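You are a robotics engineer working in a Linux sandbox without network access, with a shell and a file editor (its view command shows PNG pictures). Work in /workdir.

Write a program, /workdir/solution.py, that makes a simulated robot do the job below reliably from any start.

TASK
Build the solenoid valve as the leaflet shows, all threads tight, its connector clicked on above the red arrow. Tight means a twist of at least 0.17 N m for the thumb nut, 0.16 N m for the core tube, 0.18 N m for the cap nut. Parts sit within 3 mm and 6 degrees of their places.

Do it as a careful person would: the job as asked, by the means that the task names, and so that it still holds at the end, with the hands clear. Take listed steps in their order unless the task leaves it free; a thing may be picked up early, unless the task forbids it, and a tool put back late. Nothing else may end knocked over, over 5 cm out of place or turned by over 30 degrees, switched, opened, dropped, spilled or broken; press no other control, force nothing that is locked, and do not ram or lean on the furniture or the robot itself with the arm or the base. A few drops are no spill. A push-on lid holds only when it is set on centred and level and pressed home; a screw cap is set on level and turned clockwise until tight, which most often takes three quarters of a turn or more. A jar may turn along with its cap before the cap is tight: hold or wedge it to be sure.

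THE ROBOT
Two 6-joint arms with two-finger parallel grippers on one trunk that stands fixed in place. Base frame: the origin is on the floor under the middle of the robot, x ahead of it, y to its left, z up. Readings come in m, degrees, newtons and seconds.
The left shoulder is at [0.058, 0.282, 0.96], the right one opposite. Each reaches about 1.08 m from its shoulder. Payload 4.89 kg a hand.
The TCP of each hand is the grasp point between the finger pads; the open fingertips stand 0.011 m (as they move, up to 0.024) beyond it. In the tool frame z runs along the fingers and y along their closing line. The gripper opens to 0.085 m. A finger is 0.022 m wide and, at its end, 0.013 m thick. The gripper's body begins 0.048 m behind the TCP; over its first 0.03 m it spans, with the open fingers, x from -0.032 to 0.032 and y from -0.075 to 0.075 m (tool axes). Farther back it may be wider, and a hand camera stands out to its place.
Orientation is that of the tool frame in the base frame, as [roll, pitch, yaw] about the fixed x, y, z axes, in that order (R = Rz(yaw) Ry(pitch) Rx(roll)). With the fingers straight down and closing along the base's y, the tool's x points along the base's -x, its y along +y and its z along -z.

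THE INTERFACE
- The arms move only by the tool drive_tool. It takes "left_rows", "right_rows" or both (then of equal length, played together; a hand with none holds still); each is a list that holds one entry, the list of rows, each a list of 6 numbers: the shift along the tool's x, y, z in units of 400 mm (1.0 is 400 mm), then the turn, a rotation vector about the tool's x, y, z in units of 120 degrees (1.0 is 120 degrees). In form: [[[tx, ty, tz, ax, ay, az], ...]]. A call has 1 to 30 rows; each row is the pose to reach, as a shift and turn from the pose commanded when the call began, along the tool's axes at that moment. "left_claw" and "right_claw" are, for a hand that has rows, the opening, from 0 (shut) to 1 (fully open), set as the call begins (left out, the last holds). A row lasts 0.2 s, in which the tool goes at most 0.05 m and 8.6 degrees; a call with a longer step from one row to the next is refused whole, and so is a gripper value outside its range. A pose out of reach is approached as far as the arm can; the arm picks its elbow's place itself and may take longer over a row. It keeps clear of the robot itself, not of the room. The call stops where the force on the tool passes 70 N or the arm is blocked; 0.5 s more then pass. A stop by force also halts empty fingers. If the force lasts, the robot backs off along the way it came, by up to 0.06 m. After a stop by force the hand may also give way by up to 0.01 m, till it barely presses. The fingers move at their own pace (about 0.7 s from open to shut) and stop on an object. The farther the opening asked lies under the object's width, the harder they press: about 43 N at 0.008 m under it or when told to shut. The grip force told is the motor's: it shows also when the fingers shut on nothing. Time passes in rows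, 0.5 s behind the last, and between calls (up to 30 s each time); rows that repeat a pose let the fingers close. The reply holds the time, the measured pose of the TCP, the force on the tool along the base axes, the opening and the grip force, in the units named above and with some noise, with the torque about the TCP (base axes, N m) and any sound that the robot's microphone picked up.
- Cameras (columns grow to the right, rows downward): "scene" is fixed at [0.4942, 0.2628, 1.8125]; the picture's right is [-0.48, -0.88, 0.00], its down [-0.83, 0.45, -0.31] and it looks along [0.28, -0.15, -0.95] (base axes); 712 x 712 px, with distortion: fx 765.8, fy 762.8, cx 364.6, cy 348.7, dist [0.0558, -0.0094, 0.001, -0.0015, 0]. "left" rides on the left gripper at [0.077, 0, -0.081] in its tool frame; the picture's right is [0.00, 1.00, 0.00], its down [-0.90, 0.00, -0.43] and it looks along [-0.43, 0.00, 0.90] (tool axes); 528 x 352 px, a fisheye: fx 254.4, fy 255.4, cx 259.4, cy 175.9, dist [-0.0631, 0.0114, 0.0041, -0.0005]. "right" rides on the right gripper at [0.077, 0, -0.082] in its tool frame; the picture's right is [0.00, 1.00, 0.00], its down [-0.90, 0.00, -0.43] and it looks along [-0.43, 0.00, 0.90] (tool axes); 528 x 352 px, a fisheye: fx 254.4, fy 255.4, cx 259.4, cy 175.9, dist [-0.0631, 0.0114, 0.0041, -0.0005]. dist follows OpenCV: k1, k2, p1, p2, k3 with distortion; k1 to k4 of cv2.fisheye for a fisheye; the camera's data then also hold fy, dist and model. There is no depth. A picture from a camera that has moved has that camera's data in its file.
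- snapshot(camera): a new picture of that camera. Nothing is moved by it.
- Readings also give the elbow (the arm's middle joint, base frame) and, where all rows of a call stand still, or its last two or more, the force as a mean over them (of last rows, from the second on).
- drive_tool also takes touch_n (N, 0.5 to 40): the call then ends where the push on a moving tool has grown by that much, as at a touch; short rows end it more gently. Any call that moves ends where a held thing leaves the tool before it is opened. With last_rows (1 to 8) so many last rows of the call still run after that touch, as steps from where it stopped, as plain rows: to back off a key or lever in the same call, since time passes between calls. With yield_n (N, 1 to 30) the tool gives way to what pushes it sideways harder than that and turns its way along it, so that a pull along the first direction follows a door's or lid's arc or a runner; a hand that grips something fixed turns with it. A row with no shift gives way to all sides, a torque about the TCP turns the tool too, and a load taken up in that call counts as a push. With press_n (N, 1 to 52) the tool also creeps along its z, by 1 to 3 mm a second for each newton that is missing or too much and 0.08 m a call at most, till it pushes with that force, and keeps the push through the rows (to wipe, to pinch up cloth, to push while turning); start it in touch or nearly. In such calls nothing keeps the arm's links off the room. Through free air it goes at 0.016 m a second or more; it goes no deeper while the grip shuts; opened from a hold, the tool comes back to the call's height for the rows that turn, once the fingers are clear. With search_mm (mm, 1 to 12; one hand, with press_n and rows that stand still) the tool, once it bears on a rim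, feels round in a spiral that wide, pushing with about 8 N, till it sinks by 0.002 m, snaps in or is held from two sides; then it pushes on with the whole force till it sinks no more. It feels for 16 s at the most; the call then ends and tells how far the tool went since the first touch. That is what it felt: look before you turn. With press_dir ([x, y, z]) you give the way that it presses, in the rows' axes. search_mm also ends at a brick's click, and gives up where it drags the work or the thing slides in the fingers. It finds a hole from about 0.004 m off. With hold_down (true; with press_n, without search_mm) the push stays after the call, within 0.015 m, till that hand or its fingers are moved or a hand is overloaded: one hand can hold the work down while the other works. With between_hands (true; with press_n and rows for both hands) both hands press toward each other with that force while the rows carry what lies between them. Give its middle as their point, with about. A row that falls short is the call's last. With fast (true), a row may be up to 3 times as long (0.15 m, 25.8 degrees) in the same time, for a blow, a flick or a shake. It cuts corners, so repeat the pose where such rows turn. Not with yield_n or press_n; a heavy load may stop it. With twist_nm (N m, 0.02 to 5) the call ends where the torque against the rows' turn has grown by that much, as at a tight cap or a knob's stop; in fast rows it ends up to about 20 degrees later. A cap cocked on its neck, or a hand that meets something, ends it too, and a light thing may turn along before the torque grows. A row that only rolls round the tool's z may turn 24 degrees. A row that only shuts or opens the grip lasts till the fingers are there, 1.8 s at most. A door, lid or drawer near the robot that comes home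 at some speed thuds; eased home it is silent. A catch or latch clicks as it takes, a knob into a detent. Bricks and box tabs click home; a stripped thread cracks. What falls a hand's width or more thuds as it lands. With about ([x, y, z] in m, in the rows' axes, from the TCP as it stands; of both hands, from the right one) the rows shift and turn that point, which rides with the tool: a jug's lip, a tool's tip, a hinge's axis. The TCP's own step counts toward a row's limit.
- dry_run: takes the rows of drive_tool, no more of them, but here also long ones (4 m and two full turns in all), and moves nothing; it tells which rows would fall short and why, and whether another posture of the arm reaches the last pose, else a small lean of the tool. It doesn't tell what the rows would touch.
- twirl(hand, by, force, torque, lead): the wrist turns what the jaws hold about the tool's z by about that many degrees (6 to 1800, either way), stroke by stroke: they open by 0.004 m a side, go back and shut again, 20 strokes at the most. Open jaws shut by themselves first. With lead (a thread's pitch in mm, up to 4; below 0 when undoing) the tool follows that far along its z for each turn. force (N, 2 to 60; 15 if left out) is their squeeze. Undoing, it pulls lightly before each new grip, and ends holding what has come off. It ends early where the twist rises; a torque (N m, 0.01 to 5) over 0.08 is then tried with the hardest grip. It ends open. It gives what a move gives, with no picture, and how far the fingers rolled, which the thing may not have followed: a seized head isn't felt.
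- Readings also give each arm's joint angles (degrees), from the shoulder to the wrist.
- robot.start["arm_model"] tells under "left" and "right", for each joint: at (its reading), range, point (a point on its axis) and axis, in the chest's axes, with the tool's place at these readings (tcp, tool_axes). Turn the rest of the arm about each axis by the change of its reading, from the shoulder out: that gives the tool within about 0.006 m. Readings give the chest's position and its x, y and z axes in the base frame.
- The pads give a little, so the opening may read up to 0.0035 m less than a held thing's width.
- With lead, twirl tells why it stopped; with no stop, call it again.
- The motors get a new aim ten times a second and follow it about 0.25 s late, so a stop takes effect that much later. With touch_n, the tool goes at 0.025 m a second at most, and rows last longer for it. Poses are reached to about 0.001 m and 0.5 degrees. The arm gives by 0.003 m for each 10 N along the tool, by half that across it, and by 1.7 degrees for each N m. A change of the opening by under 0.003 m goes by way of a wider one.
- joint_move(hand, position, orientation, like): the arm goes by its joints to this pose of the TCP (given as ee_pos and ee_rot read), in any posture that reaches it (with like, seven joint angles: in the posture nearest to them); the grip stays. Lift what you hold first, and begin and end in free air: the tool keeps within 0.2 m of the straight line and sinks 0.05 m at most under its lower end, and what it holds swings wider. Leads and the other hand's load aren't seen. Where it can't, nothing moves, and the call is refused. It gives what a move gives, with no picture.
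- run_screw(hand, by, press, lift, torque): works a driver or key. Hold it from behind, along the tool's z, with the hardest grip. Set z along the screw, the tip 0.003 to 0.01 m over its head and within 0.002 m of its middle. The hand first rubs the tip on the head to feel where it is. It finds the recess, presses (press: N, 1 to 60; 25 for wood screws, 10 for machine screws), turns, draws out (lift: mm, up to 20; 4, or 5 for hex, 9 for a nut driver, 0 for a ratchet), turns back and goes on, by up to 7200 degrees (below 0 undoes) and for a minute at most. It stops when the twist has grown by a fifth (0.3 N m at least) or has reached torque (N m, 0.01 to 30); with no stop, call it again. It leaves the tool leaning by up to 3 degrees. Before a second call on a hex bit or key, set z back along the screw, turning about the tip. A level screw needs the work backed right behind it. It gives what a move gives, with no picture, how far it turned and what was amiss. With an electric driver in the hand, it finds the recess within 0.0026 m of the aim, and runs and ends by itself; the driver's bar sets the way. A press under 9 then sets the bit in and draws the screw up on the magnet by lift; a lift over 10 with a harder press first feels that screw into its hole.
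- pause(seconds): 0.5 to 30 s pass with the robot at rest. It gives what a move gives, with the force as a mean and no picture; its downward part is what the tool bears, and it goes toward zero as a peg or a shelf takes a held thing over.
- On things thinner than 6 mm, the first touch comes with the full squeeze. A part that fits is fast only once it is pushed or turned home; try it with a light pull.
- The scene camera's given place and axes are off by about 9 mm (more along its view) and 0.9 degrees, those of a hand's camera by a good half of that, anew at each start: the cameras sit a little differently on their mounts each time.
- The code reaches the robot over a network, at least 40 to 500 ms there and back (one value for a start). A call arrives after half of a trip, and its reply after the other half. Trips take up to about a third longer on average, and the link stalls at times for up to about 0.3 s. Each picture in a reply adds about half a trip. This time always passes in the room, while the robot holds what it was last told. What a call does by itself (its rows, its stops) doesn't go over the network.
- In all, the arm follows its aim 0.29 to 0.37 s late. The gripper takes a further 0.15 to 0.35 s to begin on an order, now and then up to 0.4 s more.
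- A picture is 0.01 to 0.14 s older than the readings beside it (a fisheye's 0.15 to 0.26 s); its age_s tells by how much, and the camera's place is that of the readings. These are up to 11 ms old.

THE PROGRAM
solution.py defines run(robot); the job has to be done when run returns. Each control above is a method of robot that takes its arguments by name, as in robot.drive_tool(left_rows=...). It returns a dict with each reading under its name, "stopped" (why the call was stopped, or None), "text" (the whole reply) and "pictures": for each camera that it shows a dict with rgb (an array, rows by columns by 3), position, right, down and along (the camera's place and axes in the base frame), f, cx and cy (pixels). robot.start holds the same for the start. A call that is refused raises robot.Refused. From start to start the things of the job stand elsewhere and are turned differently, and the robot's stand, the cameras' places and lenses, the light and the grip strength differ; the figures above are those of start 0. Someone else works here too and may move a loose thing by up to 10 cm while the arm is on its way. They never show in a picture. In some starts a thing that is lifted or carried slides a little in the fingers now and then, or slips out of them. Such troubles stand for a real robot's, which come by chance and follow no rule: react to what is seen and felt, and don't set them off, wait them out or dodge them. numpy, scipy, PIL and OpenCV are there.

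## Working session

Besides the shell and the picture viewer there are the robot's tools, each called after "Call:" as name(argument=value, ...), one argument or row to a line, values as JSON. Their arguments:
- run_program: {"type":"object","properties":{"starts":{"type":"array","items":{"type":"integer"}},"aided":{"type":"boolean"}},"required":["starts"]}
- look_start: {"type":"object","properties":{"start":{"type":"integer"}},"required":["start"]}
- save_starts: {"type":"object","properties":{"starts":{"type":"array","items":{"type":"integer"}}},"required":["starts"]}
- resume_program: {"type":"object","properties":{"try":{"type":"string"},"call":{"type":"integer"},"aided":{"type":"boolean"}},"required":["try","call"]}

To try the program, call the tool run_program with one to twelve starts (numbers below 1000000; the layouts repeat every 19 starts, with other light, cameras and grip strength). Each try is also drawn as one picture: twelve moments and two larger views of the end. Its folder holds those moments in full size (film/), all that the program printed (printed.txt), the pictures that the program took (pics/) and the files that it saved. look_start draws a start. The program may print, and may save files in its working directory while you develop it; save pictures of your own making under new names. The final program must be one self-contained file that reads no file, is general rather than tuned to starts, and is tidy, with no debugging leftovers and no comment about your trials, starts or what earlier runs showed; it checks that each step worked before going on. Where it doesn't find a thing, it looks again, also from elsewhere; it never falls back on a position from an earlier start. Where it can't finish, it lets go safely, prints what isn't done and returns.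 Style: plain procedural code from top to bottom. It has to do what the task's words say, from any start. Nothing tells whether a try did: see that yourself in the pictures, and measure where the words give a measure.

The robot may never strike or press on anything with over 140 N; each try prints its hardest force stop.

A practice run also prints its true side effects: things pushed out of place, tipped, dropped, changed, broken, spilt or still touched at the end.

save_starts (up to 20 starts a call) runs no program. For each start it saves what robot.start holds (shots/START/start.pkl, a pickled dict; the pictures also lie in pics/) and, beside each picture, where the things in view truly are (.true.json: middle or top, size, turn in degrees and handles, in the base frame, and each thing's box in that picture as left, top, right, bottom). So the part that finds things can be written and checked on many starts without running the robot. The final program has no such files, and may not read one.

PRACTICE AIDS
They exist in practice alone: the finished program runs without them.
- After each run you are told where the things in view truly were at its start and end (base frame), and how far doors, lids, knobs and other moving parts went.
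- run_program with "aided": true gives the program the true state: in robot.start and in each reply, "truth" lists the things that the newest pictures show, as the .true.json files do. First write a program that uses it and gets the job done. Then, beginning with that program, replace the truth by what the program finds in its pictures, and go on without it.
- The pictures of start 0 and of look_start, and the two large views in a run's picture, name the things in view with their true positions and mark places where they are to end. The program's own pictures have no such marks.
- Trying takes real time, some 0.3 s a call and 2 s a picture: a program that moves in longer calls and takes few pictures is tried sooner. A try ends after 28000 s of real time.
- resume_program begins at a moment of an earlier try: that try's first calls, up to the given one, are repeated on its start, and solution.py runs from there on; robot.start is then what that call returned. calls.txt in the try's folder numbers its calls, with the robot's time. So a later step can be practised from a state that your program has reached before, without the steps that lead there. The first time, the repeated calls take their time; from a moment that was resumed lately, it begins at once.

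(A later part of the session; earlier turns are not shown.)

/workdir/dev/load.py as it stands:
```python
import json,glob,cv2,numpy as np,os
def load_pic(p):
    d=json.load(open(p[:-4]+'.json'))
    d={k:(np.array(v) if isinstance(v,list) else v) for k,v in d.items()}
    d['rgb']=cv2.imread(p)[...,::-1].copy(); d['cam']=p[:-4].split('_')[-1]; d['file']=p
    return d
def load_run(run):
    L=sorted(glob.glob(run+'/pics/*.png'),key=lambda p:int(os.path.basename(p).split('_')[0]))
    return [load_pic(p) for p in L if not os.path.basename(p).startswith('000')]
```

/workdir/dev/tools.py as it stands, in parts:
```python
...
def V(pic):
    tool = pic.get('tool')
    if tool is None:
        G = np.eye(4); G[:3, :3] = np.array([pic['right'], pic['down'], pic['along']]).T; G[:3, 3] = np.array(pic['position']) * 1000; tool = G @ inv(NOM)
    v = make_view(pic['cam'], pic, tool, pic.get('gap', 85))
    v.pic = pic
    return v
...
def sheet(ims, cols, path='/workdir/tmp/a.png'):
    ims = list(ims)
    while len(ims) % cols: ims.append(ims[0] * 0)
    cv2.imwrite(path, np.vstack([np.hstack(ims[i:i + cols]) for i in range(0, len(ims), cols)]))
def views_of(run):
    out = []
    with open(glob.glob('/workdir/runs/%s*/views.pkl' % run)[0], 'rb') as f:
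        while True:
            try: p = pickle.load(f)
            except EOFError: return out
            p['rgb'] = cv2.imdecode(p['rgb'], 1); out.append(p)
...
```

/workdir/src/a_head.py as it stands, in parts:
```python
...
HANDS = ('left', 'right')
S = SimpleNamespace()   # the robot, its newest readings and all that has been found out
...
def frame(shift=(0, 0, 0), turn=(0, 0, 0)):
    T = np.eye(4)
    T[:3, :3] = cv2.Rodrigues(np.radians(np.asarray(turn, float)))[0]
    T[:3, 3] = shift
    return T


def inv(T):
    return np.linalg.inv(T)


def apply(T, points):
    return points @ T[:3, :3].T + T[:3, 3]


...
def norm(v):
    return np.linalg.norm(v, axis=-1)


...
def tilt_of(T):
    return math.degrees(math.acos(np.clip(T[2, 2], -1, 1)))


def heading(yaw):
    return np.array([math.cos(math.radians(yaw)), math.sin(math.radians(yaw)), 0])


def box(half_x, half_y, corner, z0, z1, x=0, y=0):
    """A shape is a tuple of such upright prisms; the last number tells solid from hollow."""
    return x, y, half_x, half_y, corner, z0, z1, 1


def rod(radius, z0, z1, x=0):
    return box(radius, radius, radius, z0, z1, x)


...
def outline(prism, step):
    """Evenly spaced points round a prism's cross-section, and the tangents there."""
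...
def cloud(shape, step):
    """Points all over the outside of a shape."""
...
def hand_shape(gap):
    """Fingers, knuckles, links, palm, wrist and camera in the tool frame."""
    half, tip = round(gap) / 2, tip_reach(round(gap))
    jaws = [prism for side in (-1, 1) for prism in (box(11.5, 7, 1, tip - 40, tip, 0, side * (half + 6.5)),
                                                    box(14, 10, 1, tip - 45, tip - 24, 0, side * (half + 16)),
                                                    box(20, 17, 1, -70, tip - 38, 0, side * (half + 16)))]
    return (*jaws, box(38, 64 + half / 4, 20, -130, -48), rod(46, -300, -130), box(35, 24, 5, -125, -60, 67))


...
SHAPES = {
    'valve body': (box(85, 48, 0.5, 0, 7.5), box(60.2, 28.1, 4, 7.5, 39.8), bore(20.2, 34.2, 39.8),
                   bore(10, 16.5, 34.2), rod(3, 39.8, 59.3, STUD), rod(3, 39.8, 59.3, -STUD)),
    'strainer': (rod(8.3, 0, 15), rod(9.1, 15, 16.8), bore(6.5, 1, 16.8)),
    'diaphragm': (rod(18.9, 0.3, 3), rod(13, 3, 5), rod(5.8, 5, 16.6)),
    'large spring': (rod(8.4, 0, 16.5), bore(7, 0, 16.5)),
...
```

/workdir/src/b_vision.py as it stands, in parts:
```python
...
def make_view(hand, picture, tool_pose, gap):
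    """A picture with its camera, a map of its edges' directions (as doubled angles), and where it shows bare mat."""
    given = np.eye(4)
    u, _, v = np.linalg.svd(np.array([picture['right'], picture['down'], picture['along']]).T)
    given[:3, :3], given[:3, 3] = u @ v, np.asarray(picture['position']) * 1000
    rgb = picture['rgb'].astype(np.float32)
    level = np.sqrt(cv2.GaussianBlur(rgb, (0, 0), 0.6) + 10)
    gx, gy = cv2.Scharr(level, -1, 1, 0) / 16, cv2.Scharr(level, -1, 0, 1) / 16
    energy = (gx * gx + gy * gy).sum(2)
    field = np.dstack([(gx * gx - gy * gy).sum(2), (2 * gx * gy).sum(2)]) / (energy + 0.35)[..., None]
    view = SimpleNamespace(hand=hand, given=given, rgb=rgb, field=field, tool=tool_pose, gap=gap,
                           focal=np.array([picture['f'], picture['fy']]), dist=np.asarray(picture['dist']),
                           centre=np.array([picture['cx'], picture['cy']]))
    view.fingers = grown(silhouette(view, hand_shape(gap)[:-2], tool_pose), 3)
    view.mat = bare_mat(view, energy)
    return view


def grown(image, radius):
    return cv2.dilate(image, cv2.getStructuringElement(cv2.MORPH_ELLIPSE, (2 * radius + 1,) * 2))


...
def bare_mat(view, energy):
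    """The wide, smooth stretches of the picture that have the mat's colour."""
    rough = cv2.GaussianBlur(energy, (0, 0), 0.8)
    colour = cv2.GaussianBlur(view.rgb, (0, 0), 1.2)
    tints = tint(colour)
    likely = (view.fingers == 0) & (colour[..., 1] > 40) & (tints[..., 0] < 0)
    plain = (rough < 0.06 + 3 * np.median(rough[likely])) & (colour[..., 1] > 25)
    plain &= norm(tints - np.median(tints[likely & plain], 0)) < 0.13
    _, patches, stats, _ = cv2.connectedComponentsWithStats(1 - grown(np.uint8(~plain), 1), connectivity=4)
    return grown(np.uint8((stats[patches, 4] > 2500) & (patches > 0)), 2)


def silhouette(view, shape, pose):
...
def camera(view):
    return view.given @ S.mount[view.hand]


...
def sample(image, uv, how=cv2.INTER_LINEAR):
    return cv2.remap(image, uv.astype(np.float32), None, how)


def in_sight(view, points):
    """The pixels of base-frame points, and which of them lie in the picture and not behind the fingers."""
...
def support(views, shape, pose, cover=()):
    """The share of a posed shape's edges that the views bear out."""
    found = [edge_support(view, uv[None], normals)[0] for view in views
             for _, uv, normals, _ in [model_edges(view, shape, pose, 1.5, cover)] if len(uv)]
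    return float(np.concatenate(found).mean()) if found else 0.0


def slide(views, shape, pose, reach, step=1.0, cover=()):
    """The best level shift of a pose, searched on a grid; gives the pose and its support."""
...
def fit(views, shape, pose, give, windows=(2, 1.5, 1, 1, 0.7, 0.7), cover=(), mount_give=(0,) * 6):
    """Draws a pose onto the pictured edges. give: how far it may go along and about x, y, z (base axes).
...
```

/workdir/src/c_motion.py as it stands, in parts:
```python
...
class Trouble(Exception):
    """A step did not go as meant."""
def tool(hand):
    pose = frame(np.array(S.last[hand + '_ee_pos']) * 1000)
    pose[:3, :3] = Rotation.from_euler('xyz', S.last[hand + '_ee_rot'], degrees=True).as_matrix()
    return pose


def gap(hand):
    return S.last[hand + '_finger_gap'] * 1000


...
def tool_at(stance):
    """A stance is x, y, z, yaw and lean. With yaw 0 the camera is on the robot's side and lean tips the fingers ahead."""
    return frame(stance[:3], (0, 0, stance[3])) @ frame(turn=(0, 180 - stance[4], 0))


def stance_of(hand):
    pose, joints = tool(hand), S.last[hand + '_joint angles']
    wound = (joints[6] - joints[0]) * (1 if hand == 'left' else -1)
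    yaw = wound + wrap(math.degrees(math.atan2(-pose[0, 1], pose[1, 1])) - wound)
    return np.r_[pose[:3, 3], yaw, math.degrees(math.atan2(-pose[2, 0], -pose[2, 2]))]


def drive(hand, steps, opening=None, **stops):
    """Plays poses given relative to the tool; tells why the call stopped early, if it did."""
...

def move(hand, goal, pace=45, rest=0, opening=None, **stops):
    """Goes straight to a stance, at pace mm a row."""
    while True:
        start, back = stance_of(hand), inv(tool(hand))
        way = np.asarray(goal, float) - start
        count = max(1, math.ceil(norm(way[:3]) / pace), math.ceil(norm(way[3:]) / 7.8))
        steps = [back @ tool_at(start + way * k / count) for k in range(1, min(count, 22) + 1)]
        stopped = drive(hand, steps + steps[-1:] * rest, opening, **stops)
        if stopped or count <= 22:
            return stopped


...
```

View /workdir/tmp/a.png

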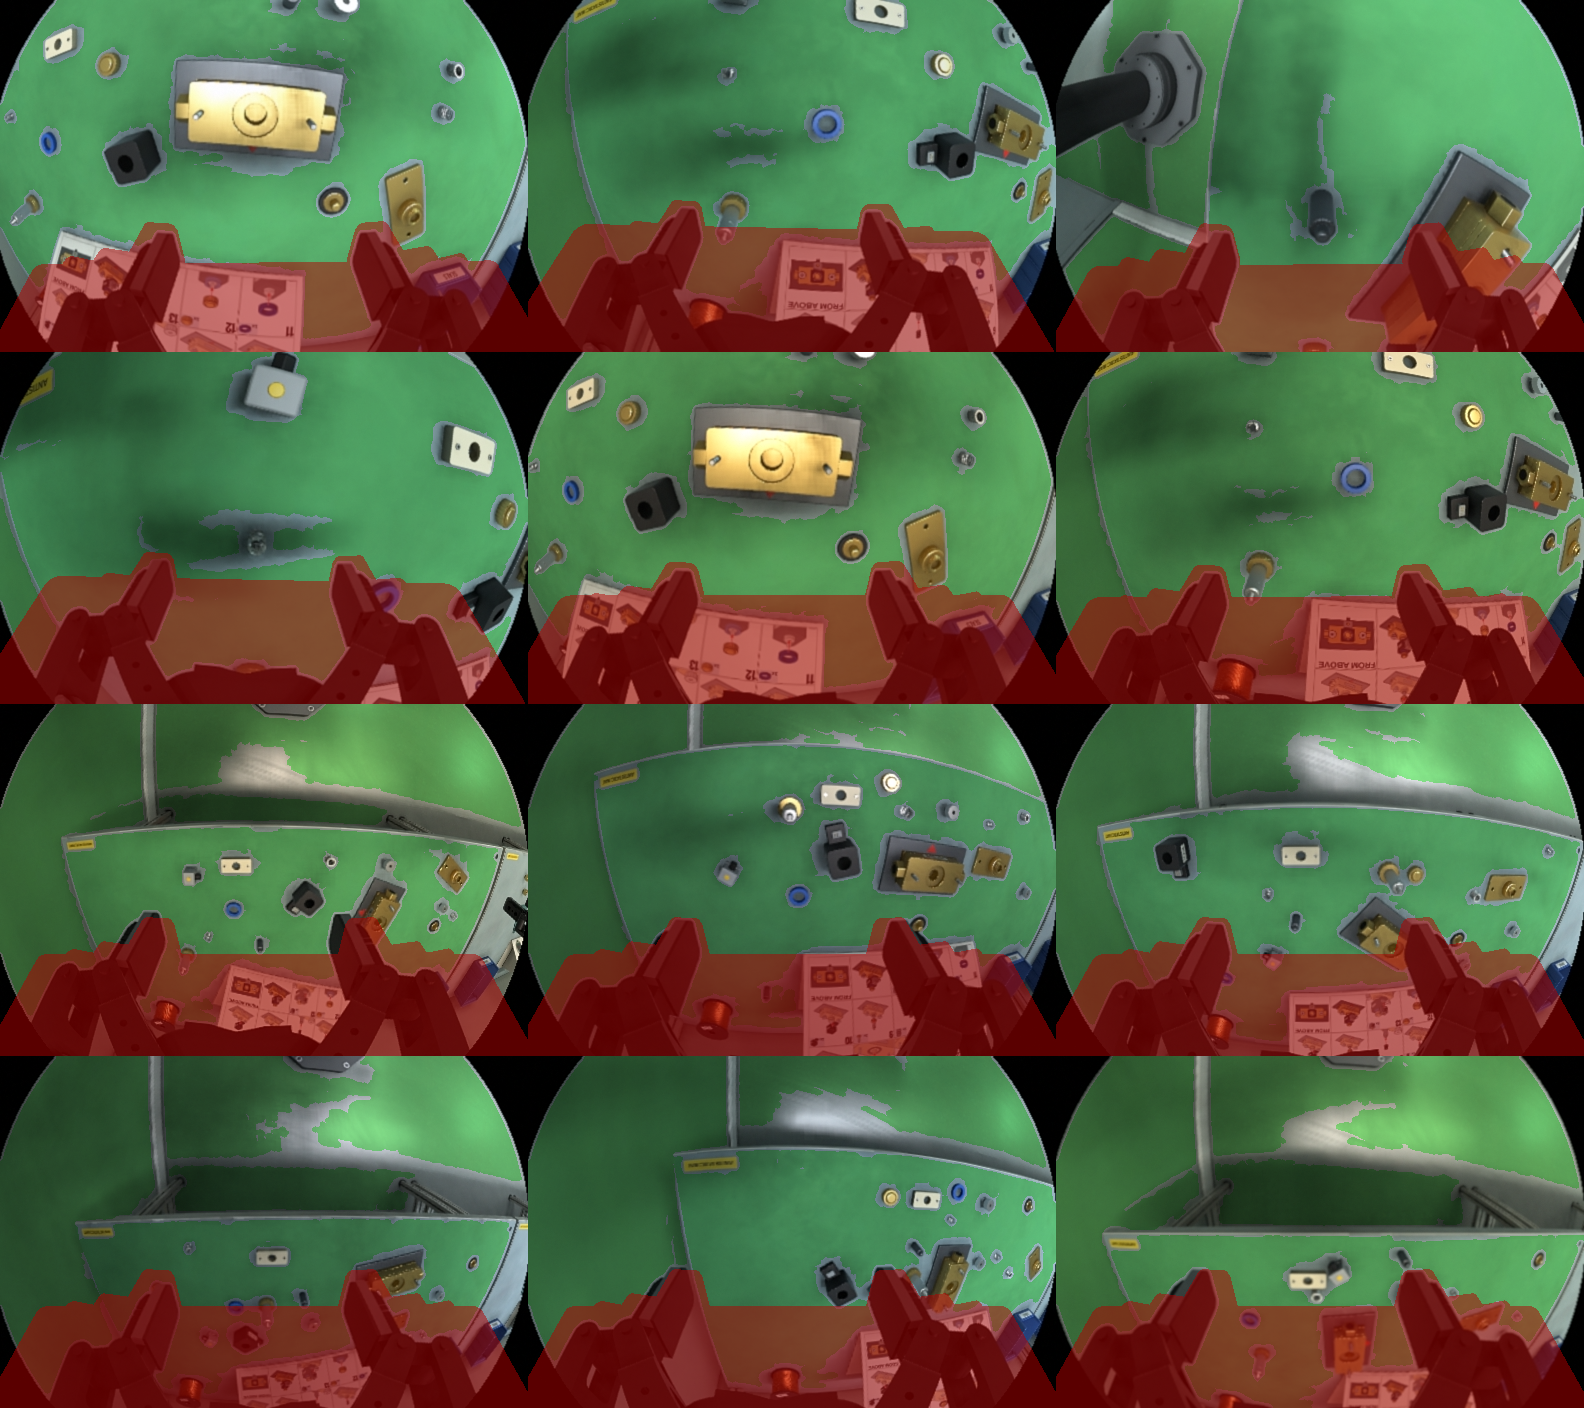

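```bash
cd /workdir && python3 - <<'E'
s=open('src/a_head.py').read()
s=s.replace('''    return (*jaws, box(38, 64 + half / 4, 20, -130, -48), rod(46, -300, -130), box(35, 24, 5, -125, -60, 67))''',
'''    return (*jaws, box(22, 40, 5, -60, -48), box(33, 64 + half / 4, 20, -100, -48), rod(46, -300, -62),
            box(35, 24, 5, -125, -60, 67))''').replace("Fingers, knuckles, links, palm, wrist and camera in the tool frame.","Fingers, knuckles, links, palm, body, wrist and camera in the tool frame.")
open('src/a_head.py','w').write(s)
s=open('src/b_vision.py').read()
s=s.replace("hand_shape(gap)[:-2]","hand_shape(gap)[:-3]").replace("rough < 0.06 + 3 *","rough < 0.18 + 3 *")
open('src/b_vision.py','w').write(s)
s=open('src/c_motion.py').read()
a=s.index('def move(')
s=s[:a]+'''def follow(hand, stances, opening=None, **stops):
    """Plays stances, one a row."""
    for first in range(0, len(stances), 28):
        back = inv(tool(hand))
        stopped = drive(hand, [back @ tool_at(stance) for stance in stances[first:first + 28]], opening, **stops)
        if stopped:
            raise Trouble(f'the {hand} hand was stopped: {stopped}')
    if norm(tool(hand)[:3, 3] - stances[-1][:3]) > 6:
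        raise Trouble(f'the {hand} hand fell short of its aim')


def shift(hand, way, pace=40, **stops):
    """Shifts the tool along the base axes without turning it."""
    way = tool(hand)[:3, :3].T @ way
    count = int(np.clip(math.ceil(norm(way) / pace), 1, 29))
    return drive(hand, [frame(way * min(k + 1, count) / count) for k in range(count + 1)], **stops)


def set_fingers(hand, opening):
    drive(hand, [np.eye(4)] * 3, opening)


def centre(hand, point, goal, within):
    """Nudges the tool till a point of it stands over the goal. Single moves scatter, so the readings decide."""
    for attempt in range(10):
        pose = tool(hand)
        miss = np.r_[goal[:2] - apply(pose, point)[:2], 0]
        if norm(miss) < within * (1 + attempt / 10):
            return
        way, hop = pose[:3, :3].T @ miss * (1 if norm(miss) > 1.2 else 0.6), pose[2, :3] * 2.5
        drive(hand, [frame(way + hop), frame(way), frame(way)])


def look(hand):
    picture = S.robot.snapshot(camera=hand)['pictures'][hand]
    return make_view(hand, picture, tool(hand), gap(hand))


# ---------------------------------------------------------------- reach and room

CELL = 2
GROUND = np.stack(np.meshgrid(np.arange(300, 1400, CELL), np.arange(-900, 900, CELL), [0], indexing='ij'), -1)[:, :, 0]
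MARGINS = (2, 4, 8, 12, 20)
SIDE = {'left': 1, 'right': -1}


def cells(points):
    index = np.rint((points[..., :2] - GROUND[0, 0, :2]) / CELL).astype(int)
    return index[..., 0].clip(0, GROUND.shape[0] - 1), index[..., 1].clip(0, GROUND.shape[1] - 1)


def heights(without=()):
    """A map of how high things stand on the bench."""
    tops = S.clutter.copy()
    for thing in S.things:
        if not any(thing is other for other in without):
            points = apply(thing.pose, cloud(shape_of(thing), 1.5))
            np.maximum.at(tops, cells(points), points[:, 2] - S.table)
    return tops


def terrain(without=()):
    """That map, widened by each of the margins."""
    tops = heights(without)
    return {margin: grown(tops, margin // CELL) for margin in MARGINS}


def bearing(hand, place):
    return math.degrees(math.atan2(*(place[:2] - S.shoulder[hand][:2])[::-1]))


def wrist_joints(hand, stance, spare=0):
    """Places along the forearm and wrist at a stance, or None if the arm can't take it with so many mm to spare."""
    axis = tool_at(stance)[:3, 2]
    wrist = stance[:3] - 242 * axis
    ray = wrist - S.shoulder[hand]
    pan = bearing(hand, wrist) + SIDE[hand] * math.degrees(math.asin(min(1, 133 / norm(ray[:2]))))
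    across = heading(pan + 90)
    out = np.cross(axis, across)
    knuckle = wrist - 100 * out / norm(out)
    arm = knuckle + SIDE[hand] * 133 * across - S.shoulder[hand]
    if not 330 < norm(arm) < 814 - spare or abs(stance[3] - pan) > 164:
        return None
    forearm = S.shoulder[hand] + np.outer((1, 0.87, 0.74), arm)
    return np.vstack([forearm, wrist, knuckle, knuckle - 25 * out, (knuckle + forearm[0]) / 2])


def bulk(hand, stance, opening, load=None):
    """Points on the arm, the hand and what it holds, with their heights over the bench. None if out of reach."""
    joints = wrist_joints(hand, stance)
    if joints is None:
        return None
    pose = tool_at(stance)
    points = [apply(pose, cloud(hand_shape(opening), 7)), *(joints[:, None] + cloud((rod(42, -46, 0),), 14))]
    if load:
        points.append(apply(pose @ load.in_tool, cloud(shape_of(load), 5)))
    return np.vstack(points) - (0, 0, S.table)


def room(hand, stance, opening, maps, load=None):
    """The widest margin that the hand keeps from all things at a stance; 0 if it doesn't fit or reach."""
    points = bulk(hand, stance, opening, load)
    if points is None:
        return 0
    at = cells(points)
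    return max([margin for margin in MARGINS if (maps[margin][at] - points[:, 2]).max() < 0.5 or
                not maps[margin][at].any()], default=0)


def route(hand, goal, opening, maps, load=None):
    """Stances that lead over all things to just above the goal, no higher than needed. None if there is no way."""
    start, best = stance_of(hand), (np.inf, None)
    lift = 13 if load else 18
    for pull in (0, 130):
        corners = np.array([start] + [s - np.r_[pull * heading(bearing(hand, s)), 0, 0] for s in (start, goal)] + [goal])
        way = resampled(corners * (1, 1, 0, 1, 1), 12, 6)
        way[:, 2] = np.linspace(start[2], goal[2], len(way))
        floors = np.full((3, len(way)), np.inf)
        for i, stance in enumerate(way):
            points = bulk(hand, np.r_[stance[:2], min(stance[2], S.table + 130), stance[3:]], opening, load)
            if points is not None:
                at = cells(points)
                floors[:, i] = [(maps[margin][at] - points[:, 2]).max() for margin in (12, 8, 4)]
        floors += np.minimum(way[:, 2], S.table + 130) + lift
        for tightness, floor in enumerate(floors):
            floor = np.maximum(floor, np.r_[start[2], np.zeros(len(way) - 2), goal[2]] if load else way[:, 2])
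            floor = np.minimum(np.maximum.accumulate(floor), np.maximum.accumulate(floor[::-1])[::-1])
            floor = (floor - 14 * abs(np.arange(len(way)) - np.arange(len(way))[:, None])).max(1)
            path = np.c_[way[:, :2], floor, way[:, 3:]]
            cost = floor.max() + floor[-1] + 60 * tightness + pull
            if cost < best[0] and all(wrist_joints(hand, stance) is not None for stance in path):
                best = cost, path
        if best[1] is not None and best[0] < 2 * max(start[2], goal[2]) + 230:
            break
    return best[1]


def resampled(corners, pace, turn):
    run = np.diff(corners, axis=0)
    rows = np.r_[0, np.cumsum(np.maximum(norm(run[:, :3]) / pace, norm(run[:, 3:]) / turn) + 1e-9)]
    at = np.linspace(0, rows[-1], math.ceil(rows[-1]) + 1)
    return np.array([np.interp(at, rows, column) for column in corners.T]).T
'''
open('src/c_motion.py','w').write(s)
E
cat > src/d_survey.py <<'E'


# ---------------------------------------------------------------- finding the things

def shape_of(thing):
    """A thing's shape; the valve's grows with what is built on it."""
    return SHAPES[thing.name] + thing.extra


def is_round(name):
    return SHAPES[name][0][2] == SHAPES[name][0][4]


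@lru_cache(None)
def rest_poses(name):
    """The ways in which a part can lie on the bench, upright first."""
    points, poses = cloud(SHAPES[name], 1.0), [np.eye(4)]
    for spin in (0,) if is_round(name) else (0, 90, 180, 270):
        profile = apply(frame(turn=(0, 0, spin)), points)[:, ::2]
        hull = cv2.convexHull(np.float32(profile))[:, 0]
        for a, b in zip(hull, np.roll(hull, -1, 0)):
            tilt = math.degrees(math.atan2(*(b - a)[::-1]))
            if norm(b - a) > 6 and 0.05 < (profile.mean(0) - a) @ (b - a) / norm(b - a) ** 2 < 0.95 \
                    and (20 < tilt < 175 or abs(tilt) > 175 and spin == 0):
                turned = frame(turn=(0, tilt, 0)) @ frame(turn=(0, 0, spin))
                lying = apply(turned, points)
                poses.append(frame(-np.r_[(lying.min(0) + lying.max(0))[:2] / 2, lying[:, 2].min()]) @ turned)
    return poses


def ground_cover(views, things):
    """For each cell of the bench: whether it is seen past these things, and whether something covers it."""
    bare, seen, ground = 0, 0, np.float32(GROUND + (0, 0, S.table + 3))
    for view in views:
        uv, sighted = in_sight(view, ground)
        ray = camera(view)[:3, 3] - ground
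        behind = sum((silhouette(view, shape_of(thing), thing.pose) for thing in things), np.zeros_like(view.mat))
        weight = sighted * (ray[..., 2] / norm(ray)) ** 3 * (sample(grown(behind, 3), uv, cv2.INTER_NEAREST) == 0)
        bare, seen = bare + weight * sample(view.mat, uv, cv2.INTER_NEAREST), seen + weight
    return seen > 0.06, bare < 0.25 * seen


def bench_of(seen, covered):
    """The cells inside the mat's outline."""
    _, patches, stats, _ = cv2.connectedComponentsWithStats(np.uint8(seen & ~covered), connectivity=4)
    middle = patches[(abs(GROUND[..., 0] - 800) < 150) & (abs(GROUND[..., 1]) < 400) & (patches > 0)]
    mat = patches == np.bincount(middle, minlength=2)[1:].argmax() + 1
    return cv2.fillConvexPoly(np.zeros(mat.shape, np.uint8), cv2.convexHull(cv2.findNonZero(np.uint8(mat))), 1) > 0


def lumps(covered):
    """The middles and radii of the covered patches."""
    depth = cv2.distanceTransform(np.uint8(covered), cv2.DIST_L2, 5) * CELL
    peaks, found = (depth == grown(depth, 4)) & (depth > 4.5), []
    for radius, place in sorted(zip(depth[peaks], GROUND[peaks].tolist()), reverse=True):
        if all(math.dist(place, other) > 1.3 * wide + 4 for other, wide in found):
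            found.append((place, radius))
    return [(np.array(place) + (0, 0, S.table), radius) for place, radius in found]


def nearest(views, place, count):
    """The views that show a place best."""
    corners = place + np.array([(12, 0, 0), (-12, 0, 0), (0, 12, 0), (0, -12, 0), (0, 0, 25)])
    clear = [view for view in views if in_sight(view, corners)[1].all()]
    return sorted(clear, key=lambda view: norm(camera(view)[:3, 3] - place))[:count]


def likeness(views, shape, pose):
    """How well a posed shape explains the views: by its edges, and by filling its patch of the picture."""
    shares = []
    for view in views:
        mask = silhouette(view, shape, pose) > 0
        if mask.any():
            covered = (view.mat == 0) & (view.fingers == 0)
            reach = cv2.distanceTransform(np.uint8(~mask), cv2.DIST_L2, 3)
            shares.append(covered[mask].mean() - 0.6 * covered[(reach > 4) & (reach < 9)].mean())
    return support(views, shape, pose) * max(np.mean(shares or [0]), 0)


def match(views, name, place, rests, reach):
    """The best likeness and pose of a part near a place, lying in one of these ways."""
    shape, best = SHAPES[name], (0, None)
    for rest in rests:
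        turns = not is_round(name) or 5 < tilt_of(rest) < 175
        middle = frame(-np.r_[apply(rest, cloud(shape, 3))[:, :2].mean(0), 0]) @ rest
        starts = [frame(place, (0, 0, yaw)) @ middle for yaw in range(0, 360 if turns else 1, 15)]
        found = sorted((slide(views[:2], shape, start, reach, 2) for start in starts), key=lambda f: -f[1])
        for pose, _ in found[:3]:
            pose = slide(views, shape, pose, 3)[0]
            pose = fit(views, shape, pose, (3, 3, 0, 0, 0, 8 * turns), (2.5, 1.5, 1))
            best = max(best, (likeness(views, shape, pose), pose), key=lambda b: b[0])
    return best
E
cat > tmp/q.py <<'E'
import sys; sys.path.insert(0,'dev')
from tools import *
S.table=740
for n in SHAPES: print(n,[round(tilt_of(p)) for p in rest_poses(n)],end='; ')
ims=[]
for run in ('011_start4','011_start23'):
    vs=views_of(run); 
    for h in HANDS: S.mount[h]=[p for p in vs if p['cam']==h][-1]['mount']
    views=[V(p) for p in vs[:12]]; t0=time.time()
    seen,cov=ground_cover(views,[]); bench=bench_of(seen,cov); L=lumps(cov&seen&bench); print(time.time()-t0,len(L))
    im=np.dstack([seen*90,bench*90,cov*255]).astype(np.uint8)
    T=json.load(open('shots/4/pics/000_scene.true.json'))['things']
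    for p,r in L:
        i,j=cells(p); cv2.circle(im,(int(j),int(i)),int(r/2),(255,255,255),1)
        t=min(T,key=lambda t:norm(np.array(t['centre'][:2])*1000-p[:2])); d=norm(np.array(t['centre'][:2])*1000-p[:2])
        w=nearest(views,p,4); sc=[]; t0=time.time()
        for n in SHAPES:
            half=max(min(q[2:4]) for q in SHAPES[n])
            if half-5<r<half+12 and w: sc.append((round(match(w,n,p,rest_poses(n)[:1],12)[0],2),n))
        print('%-12s d%3d r%3d v%d %.1fs'%(t['name'] if d<30 else p[:2],d,r,len(w),time.time()-t0),sorted(sc)[::-1][:3])
    ims.append(im[::-1,::-1])
sheet(ims,2)
E
python3 tmp/q.py 2>&1 | sed 's/np.float64//g'
```

```text
valve body [0, 123, 180, 122, 142, 123, 122, 142]; strainer [0, 180, 87]; diaphragm [0, 134, 180]; large spring [0, 180, 90]; bonnet [0, 180, 90, 127, 90, 90, 127, 90]; thumb nut [0, 180, 61, 90]; plunger [0, 180, 90]; small spring [0, 180, 90]; core tube [0, 98, 180]; coil [0, 180, 90, 131, 90, 90]; coil ring [0, 180, 90]; cap nut [0, 180, 90]; connector [0, 180, 90, 143, 53, 90, 90, 90]; holder [0, 180, 90, 90, 90, 90]; 2.5316691398620605 55
[1054   24]  d230 r 76 v2 0.0s []
[1006 -196]  d176 r 56 v1 0.5s [((0.15), 'valve body')]
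[1076  426]  d234 r 56 v3 1.1s [((0.19), 'valve body')]
[770 116]    d 37 r 52 v4 1.5s [((0.22), 'valve body')]
valve bonnet d 26 r 31 v4 2.2s [((0.4), 'bonnet'), ((0.13), 'coil')]
[992 -98]    d182 r 31 v2 1.4s [((0.14), 'bonnet'), ((0.06), 'coil')]
[862 272]    d 30 r 30 v4 2.3s [((0.15), 'diaphragm'), ((0.15), 'bonnet'), ((0.12), 'coil')]
valve coil   d 14 r 28 v4 2.5s [((0.67), 'coil'), ((0.1), 'bonnet'), ((0.09), 'core tube')]
[584 670]    d364 r 27 v1 0.7s [((0.16), 'core tube'), ((0.1), 'diaphragm'), ((0.09), 'coil')]
diaphragm    d  3 r 21 v4 2.7s [((0.83), 'diaphragm'), ((0.66), 'coil ring'), ((0.52), 'cap nut')]
core tube    d  0 r 19 v3 1.9s [((0.59), 'core tube'), ((0.39), 'diaphragm'), ((0.39), 'coil ring')]
[972 606]    d332 r 18 v1 0.8s [((0.19), 'holder'), ((0.1), 'coil ring'), ((0.08), 'strainer')]
coil ring    d  0 r 18 v4 3.1s [((0.8), 'coil ring'), ((0.64), 'cap nut'), ((0.57), 'diaphragm')]
[ 656 -160]  d 87 r 18 v4 3.1s [((0.81), 'holder'), ((0.28), 'cap nut'), ((0.26), 'strainer')]
[ 654 -188]  d112 r 18 v4 2.7s [((0.76), 'holder'), ((0.22), 'diaphragm'), ((0.22), 'coil ring')]
[576 610]    d311 r 17 v2 1.8s [((0.18), 'plunger'), ((0.17), 'holder'), ((0.11), 'small spring')]
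[926 608]    d325 r 16 v2 1.2s [((0.17), 'holder'), ((0.07), 'connector'), ((0.05), 'strainer')]
cap nut      d  2 r 16 v4 2.3s [((0.74), 'cap nut'), ((0.55), 'coil ring'), ((0.45), 'strainer')]
connector    d  6 r 16 v4 2.1s [((0.55), 'connector'), ((0.17), 'diaphragm'), ((0.15), 'thumb nut')]
[900 608]    d324 r 16 v3 1.5s [((0.18), 'holder'), ((0.09), 'diaphragm'), ((0.07), 'connector')]
[850 608]    d310 r 15 v2 1.1s [((0.1), 'holder'), ((0.06), 'strainer'), ((0.04), 'large spring')]
[822 608]    d302 r 14 v2 1.1s [((0.12), 'holder'), ((0.06), 'strainer'), ((0.05), 'small spring')]
[792 608]    d297 r 14 v3 1.8s [((0.12), 'holder'), ((0.07), 'coil ring'), ((0.06), 'strainer')]
[764 608]    d292 r 14 v3 1.5s [((0.12), 'holder'), ((0.05), 'strainer'), ((0.05), 'coil ring')]
[740 608]    d288 r 14 v3 1.4s [((0.16), 'holder'), ((0.05), 'strainer'), ((0.05), 'coil ring')]
[698 608]    d285 r 14 v3 1.6s [((0.12), 'holder'), ((0.07), 'strainer'), ((0.05), 'small spring')]
[672 610]    d288 r 14 v3 1.8s [((0.12), 'holder'), ((0.05), 'strainer'), ((0.04), 'small spring')]
[616 608]    d296 r 14 v2 1.2s [((0.16), 'holder'), ((0.07), 'strainer'), ((0.06), 'coil ring')]
[1068  604]  d366 r 14 v2 1.2s [((0.21), 'holder'), ((0.13), 'connector'), ((0.1), 'diaphragm')]
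[1048 -358]  d153 r 14 v1 0.5s [((0.1), 'plunger'), ((0.06), 'connector'), ((0.04), 'small spring')]
thumb nut    d  1 r 14 v4 1.8s [((0.42), 'thumb nut'), ((0.33), 'cap nut'), ((0.25), 'coil ring')]
[568 548]    d259 r 14 v2 1.0s [((0.19), 'plunger'), ((0.13), 'holder'), ((0.13), 'core tube')]
[568 524]    d238 r 14 v2 1.0s [((0.19), 'plunger'), ((0.15), 'holder'), ((0.14), 'core tube')]
[568 500]    d219 r 14 v2 1.1s [((0.14), 'strainer'), ((0.14), 'large spring'), ((0.14), 'holder')]
thumb nut    d  1 r 13 v4 1.6s [((0.51), 'thumb nut'), ((0.37), 'cap nut'), ((0.26), 'coil ring')]
[1070 -384]  d181 r 12 v1 0.5s [((0.15), 'holder'), ((0.07), 'plunger'), ((0.07), 'connector')]
strainer     d  1 r 12 v4 1.6s [((0.63), 'strainer'), ((0.53), 'large spring'), ((0.45), 'small spring')]
[568 750]    d446 r 12 v1 0.5s [((0.18), 'plunger'), ((0.09), 'core tube'), ((0.08), 'small spring')]
[568 578]    d285 r 12 v2 1.0s [((0.14), 'plunger'), ((0.11), 'holder'), ((0.11), 'core tube')]
[ 600 -498]  d181 r 12 v2 1.0s [((0.25), 'holder'), ((0.23), 'strainer'), ((0.23), 'large spring')]
[ 600 -518]  d201 r 12 v2 1.1s [((0.25), 'holder'), ((0.15), 'small spring'), ((0.15), 'plunger')]
[ 600 -538]  d221 r 12 v2 1.2s [((0.23), 'holder'), ((0.19), 'large spring'), ((0.17), 'connector')]
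[ 600 -558]  d240 r 12 v2 1.3s [((0.22), 'holder'), ((0.19), 'large spring'), ((0.17), 'small spring')]
large spring d  1 r 10 v4 1.8s [((0.45), 'large spring'), ((0.44), 'strainer'), ((0.2), 'cap nut')]
[572 804]    d496 r 10 v0 0.0s []
plunger      d  3 r 10 v4 2.1s [((0.66), 'plunger'), ((0.41), 'small spring'), ((0.38), 'large spring')]
[608 568]    d260 r  8 v2 0.9s [((0.16), 'large spring'), ((0.13), 'small spring'), ((0.12), 'strainer')]
[450  32]    d176 r  8 v0 0.0s []
[ 552 -368]  d 97 r  8 v3 0.9s [((0.05), 'connector'), ((0.03), 'plunger'), ((0.02), 'strainer')]
[1040  598]  d347 r  7 v1 0.3s [((0.12), 'connector'), ((0.07), 'strainer'), ((0.05), 'thumb nut')]
[ 442 -114]  d240 r  7 v0 0.0s []
small spring d  2 r  6 v4 1.0s [((0.26), 'small spring'), ((0.14), 'large spring'), ((0.09), 'strainer')]
[ 552 -234]  d120 r  6 v4 1.0s [((0.07), 'connector'), ((0.06), 'plunger'), ((0.04), 'strainer')]
[ 528 -372]  d120 r  6 v3 0.9s [((0.01), 'small spring'), ((0.01), 'connector'), ((0.0), 'strainer')]
[1112  596]  d382 r  5 v0 0.0s []
2.5930118560791016 60
[1012 -224]  d159 r 64 v2 0.0s []
[1012 -124]  d207 r 54 v1 0.5s [((0.19), 'valve body')]
[1026  -36]  d216 r 54 v3 1.3s [((0.12), 'valve body')]
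[762  42]    d 37 r 52 v4 1.7s [((0.24), 'valve body')]
[770 116]    d 37 r 51 v4 1.6s [((0.19), 'valve body')]
[1030   50]  d195 r 48 v2 0.8s [((0.17), 'valve body')]
valve bonnet d  4 r 31 v4 2.2s [((0.6), 'bonnet'), ((0.13), 'coil')]
[1056  400]  d202 r 30 v2 1.3s [((0.2), 'diaphragm'), ((0.1), 'coil'), ((0.09), 'bonnet')]
valve coil   d 14 r 28 v4 2.5s [((0.74), 'coil'), ((0.1), 'core tube'), ((0.1), 'bonnet')]
[1042  470]  d240 r 26 v0 0.0s []
[992 606]    d337 r 22 v1 1.0s [((0.16), 'coil'), ((0.14), 'holder'), ((0.14), 'coil ring')]
diaphragm    d  3 r 21 v4 3.0s [((0.81), 'diaphragm'), ((0.66), 'coil ring'), ((0.53), 'cap nut')]
[ 656 -174]  d 99 r 19 v4 2.9s [((0.79), 'holder'), ((0.29), 'cap nut'), ((0.28), 'large spring')]
core tube    d  2 r 18 v3 2.5s [((0.61), 'core tube'), ((0.35), 'diaphragm'), ((0.35), 'coil ring')]
coil ring    d  2 r 18 v4 3.2s [((0.81), 'coil ring'), ((0.63), 'cap nut'), ((0.56), 'diaphragm')]
[594 706]    d396 r 17 v1 1.0s [((0.27), 'large spring'), ((0.25), 'strainer'), ((0.21), 'holder')]
[936 608]    d327 r 17 v1 1.1s [((0.16), 'holder'), ((0.08), 'coil ring'), ((0.05), 'strainer')]
[874 608]    d318 r 16 v3 1.9s [((0.16), 'holder'), ((0.07), 'coil ring'), ((0.06), 'diaphragm')]
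cap nut      d  2 r 15 v4 2.5s [((0.76), 'cap nut'), ((0.59), 'coil ring'), ((0.47), 'thumb nut')]
connector    d  6 r 15 v3 1.9s [((0.58), 'connector'), ((0.3), 'large spring'), ((0.28), 'strainer')]
[578 610]    d310 r 15 v2 1.4s [((0.15), 'holder'), ((0.14), 'plunger'), ((0.13), 'small spring')]
[836 608]    d306 r 14 v3 1.6s [((0.14), 'holder'), ((0.08), 'coil ring'), ((0.07), 'strainer')]
[798 608]    d298 r 14 v3 1.5s [((0.13), 'holder'), ((0.08), 'coil ring'), ((0.05), 'strainer')]
[770 608]    d294 r 14 v3 1.5s [((0.12), 'holder'), ((0.04), 'coil ring'), ((0.03), 'diaphragm')]
[746 608]    d289 r 14 v3 1.5s [((0.14), 'holder'), ((0.04), 'strainer'), ((0.04), 'coil ring')]
[566 688]    d387 r 14 v1 0.6s [((0.14), 'plunger'), ((0.13), 'core tube'), ((0.11), 'connector')]
[708 608]    d285 r 14 v2 1.5s [((0.12), 'holder'), ((0.08), 'coil ring'), ((0.07), 'small spring')]
[638 608]    d291 r 14 v2 1.5s [((0.08), 'strainer'), ((0.08), 'small spring'), ((0.08), 'holder')]
[612 608]    d297 r 14 v2 1.4s [((0.17), 'holder'), ((0.06), 'strainer'), ((0.06), 'small spring')]
thumb nut    d  1 r 14 v4 2.1s [((0.44), 'thumb nut'), ((0.37), 'cap nut'), ((0.25), 'coil ring')]
thumb nut    d  1 r 14 v4 2.5s [((0.49), 'thumb nut'), ((0.36), 'cap nut'), ((0.26), 'coil ring')]
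[684 608]    d285 r 14 v3 2.2s [((0.12), 'holder'), ((0.07), 'small spring'), ((0.06), 'strainer')]
[568 550]    d261 r 12 v2 1.4s [((0.2), 'plunger'), ((0.13), 'small spring'), ((0.12), 'large spring')]
[600 670]    d360 r 12 v1 0.8s [((0.2), 'plunger'), ((0.18), 'large spring'), ((0.16), 'small spring')]
[570 786]    d480 r 12 v1 0.8s [((0.18), 'plunger'), ((0.1), 'core tube'), ((0.07), 'small spring')]
[568 752]    d447 r 12 v1 0.8s [((0.17), 'plunger'), ((0.1), 'core tube'), ((0.08), 'small spring')]
[568 512]    d228 r 12 v2 1.7s [((0.14), 'plunger'), ((0.13), 'holder'), ((0.1), 'large spring')]
[600 648]    d339 r 12 v2 1.8s [((0.25), 'plunger'), ((0.18), 'small spring'), ((0.15), 'holder')]
[ 600 -498]  d181 r 12 v2 1.7s [((0.22), 'strainer'), ((0.22), 'large spring'), ((0.22), 'holder')]
[ 600 -518]  d201 r 12 v2 1.6s [((0.21), 'holder'), ((0.15), 'small spring'), ((0.14), 'plunger')]
[ 600 -538]  d221 r 12 v2 1.7s [((0.18), 'holder'), ((0.17), 'plunger'), ((0.16), 'large spring')]
[ 600 -558]  d240 r 12 v2 1.7s [((0.18), 'small spring'), ((0.18), 'large spring'), ((0.18), 'holder')]
[570 816]    d509 r 12 v1 0.7s [((0.37), 'plunger'), ((0.09), 'connector'), ((0.07), 'holder')]
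[570 640]    d341 r 12 v1 0.8s [((0.14), 'core tube'), ((0.11), 'holder'), ((0.11), 'connector')]
[570 578]    d284 r 12 v2 1.6s [((0.17), 'plunger'), ((0.12), 'small spring'), ((0.11), 'holder')]
[570 490]    d209 r 12 v2 1.5s [((0.14), 'plunger'), ((0.13), 'large spring'), ((0.13), 'holder')]
strainer     d  3 r 11 v4 2.6s [((0.63), 'strainer'), ((0.52), 'large spring'), ((0.42), 'small spring')]
large spring d  2 r 10 v4 2.0s [((0.47), 'large spring'), ((0.42), 'strainer'), ((0.16), 'small spring')]
[1068 -604]  d320 r 10 v1 0.6s [((0.01), 'small spring'), ((0.01), 'holder'), ((0.01), 'connector')]
plunger      d  3 r 10 v4 1.9s [((0.68), 'plunger'), ((0.43), 'small spring'), ((0.37), 'large spring')]
[ 554 -370]  d 96 r 10 v3 1.6s [((0.06), 'holder'), ((0.04), 'connector'), ((0.03), 'large spring')]
[608 568]    d260 r  8 v2 0.7s [((0.15), 'small spring'), ((0.15), 'large spring'), ((0.13), 'strainer')]
[ 446 -114]  d237 r  8 v0 0.0s []
small spring d  0 r  7 v4 1.3s [((0.33), 'small spring'), ((0.11), 'strainer'), ((0.07), 'large spring')]
[1076 -292]  d184 r  6 v0 0.0s []
[548 138]    d106 r  6 v4 1.2s [((0.06), 'connector'), ((0.01), 'strainer'), ((0.01), 'small spring')]
[548 124]    d107 r  6 v4 1.0s [((0.06), 'connector'), ((0.01), 'strainer'), ((0.01), 'small spring')]
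[576 370]    d129 r  5 v3 0.3s [((0.07), 'plunger'), ((0.05), 'small spring'), ((0.02), 'large spring')]
[576 356]    d125 r  5 v3 0.3s [((0.06), 'plunger'), ((0.04), 'small spring'), ((0.04), 'large spring')]
[456  32]    d170 r  5 v0 0.0s []
```

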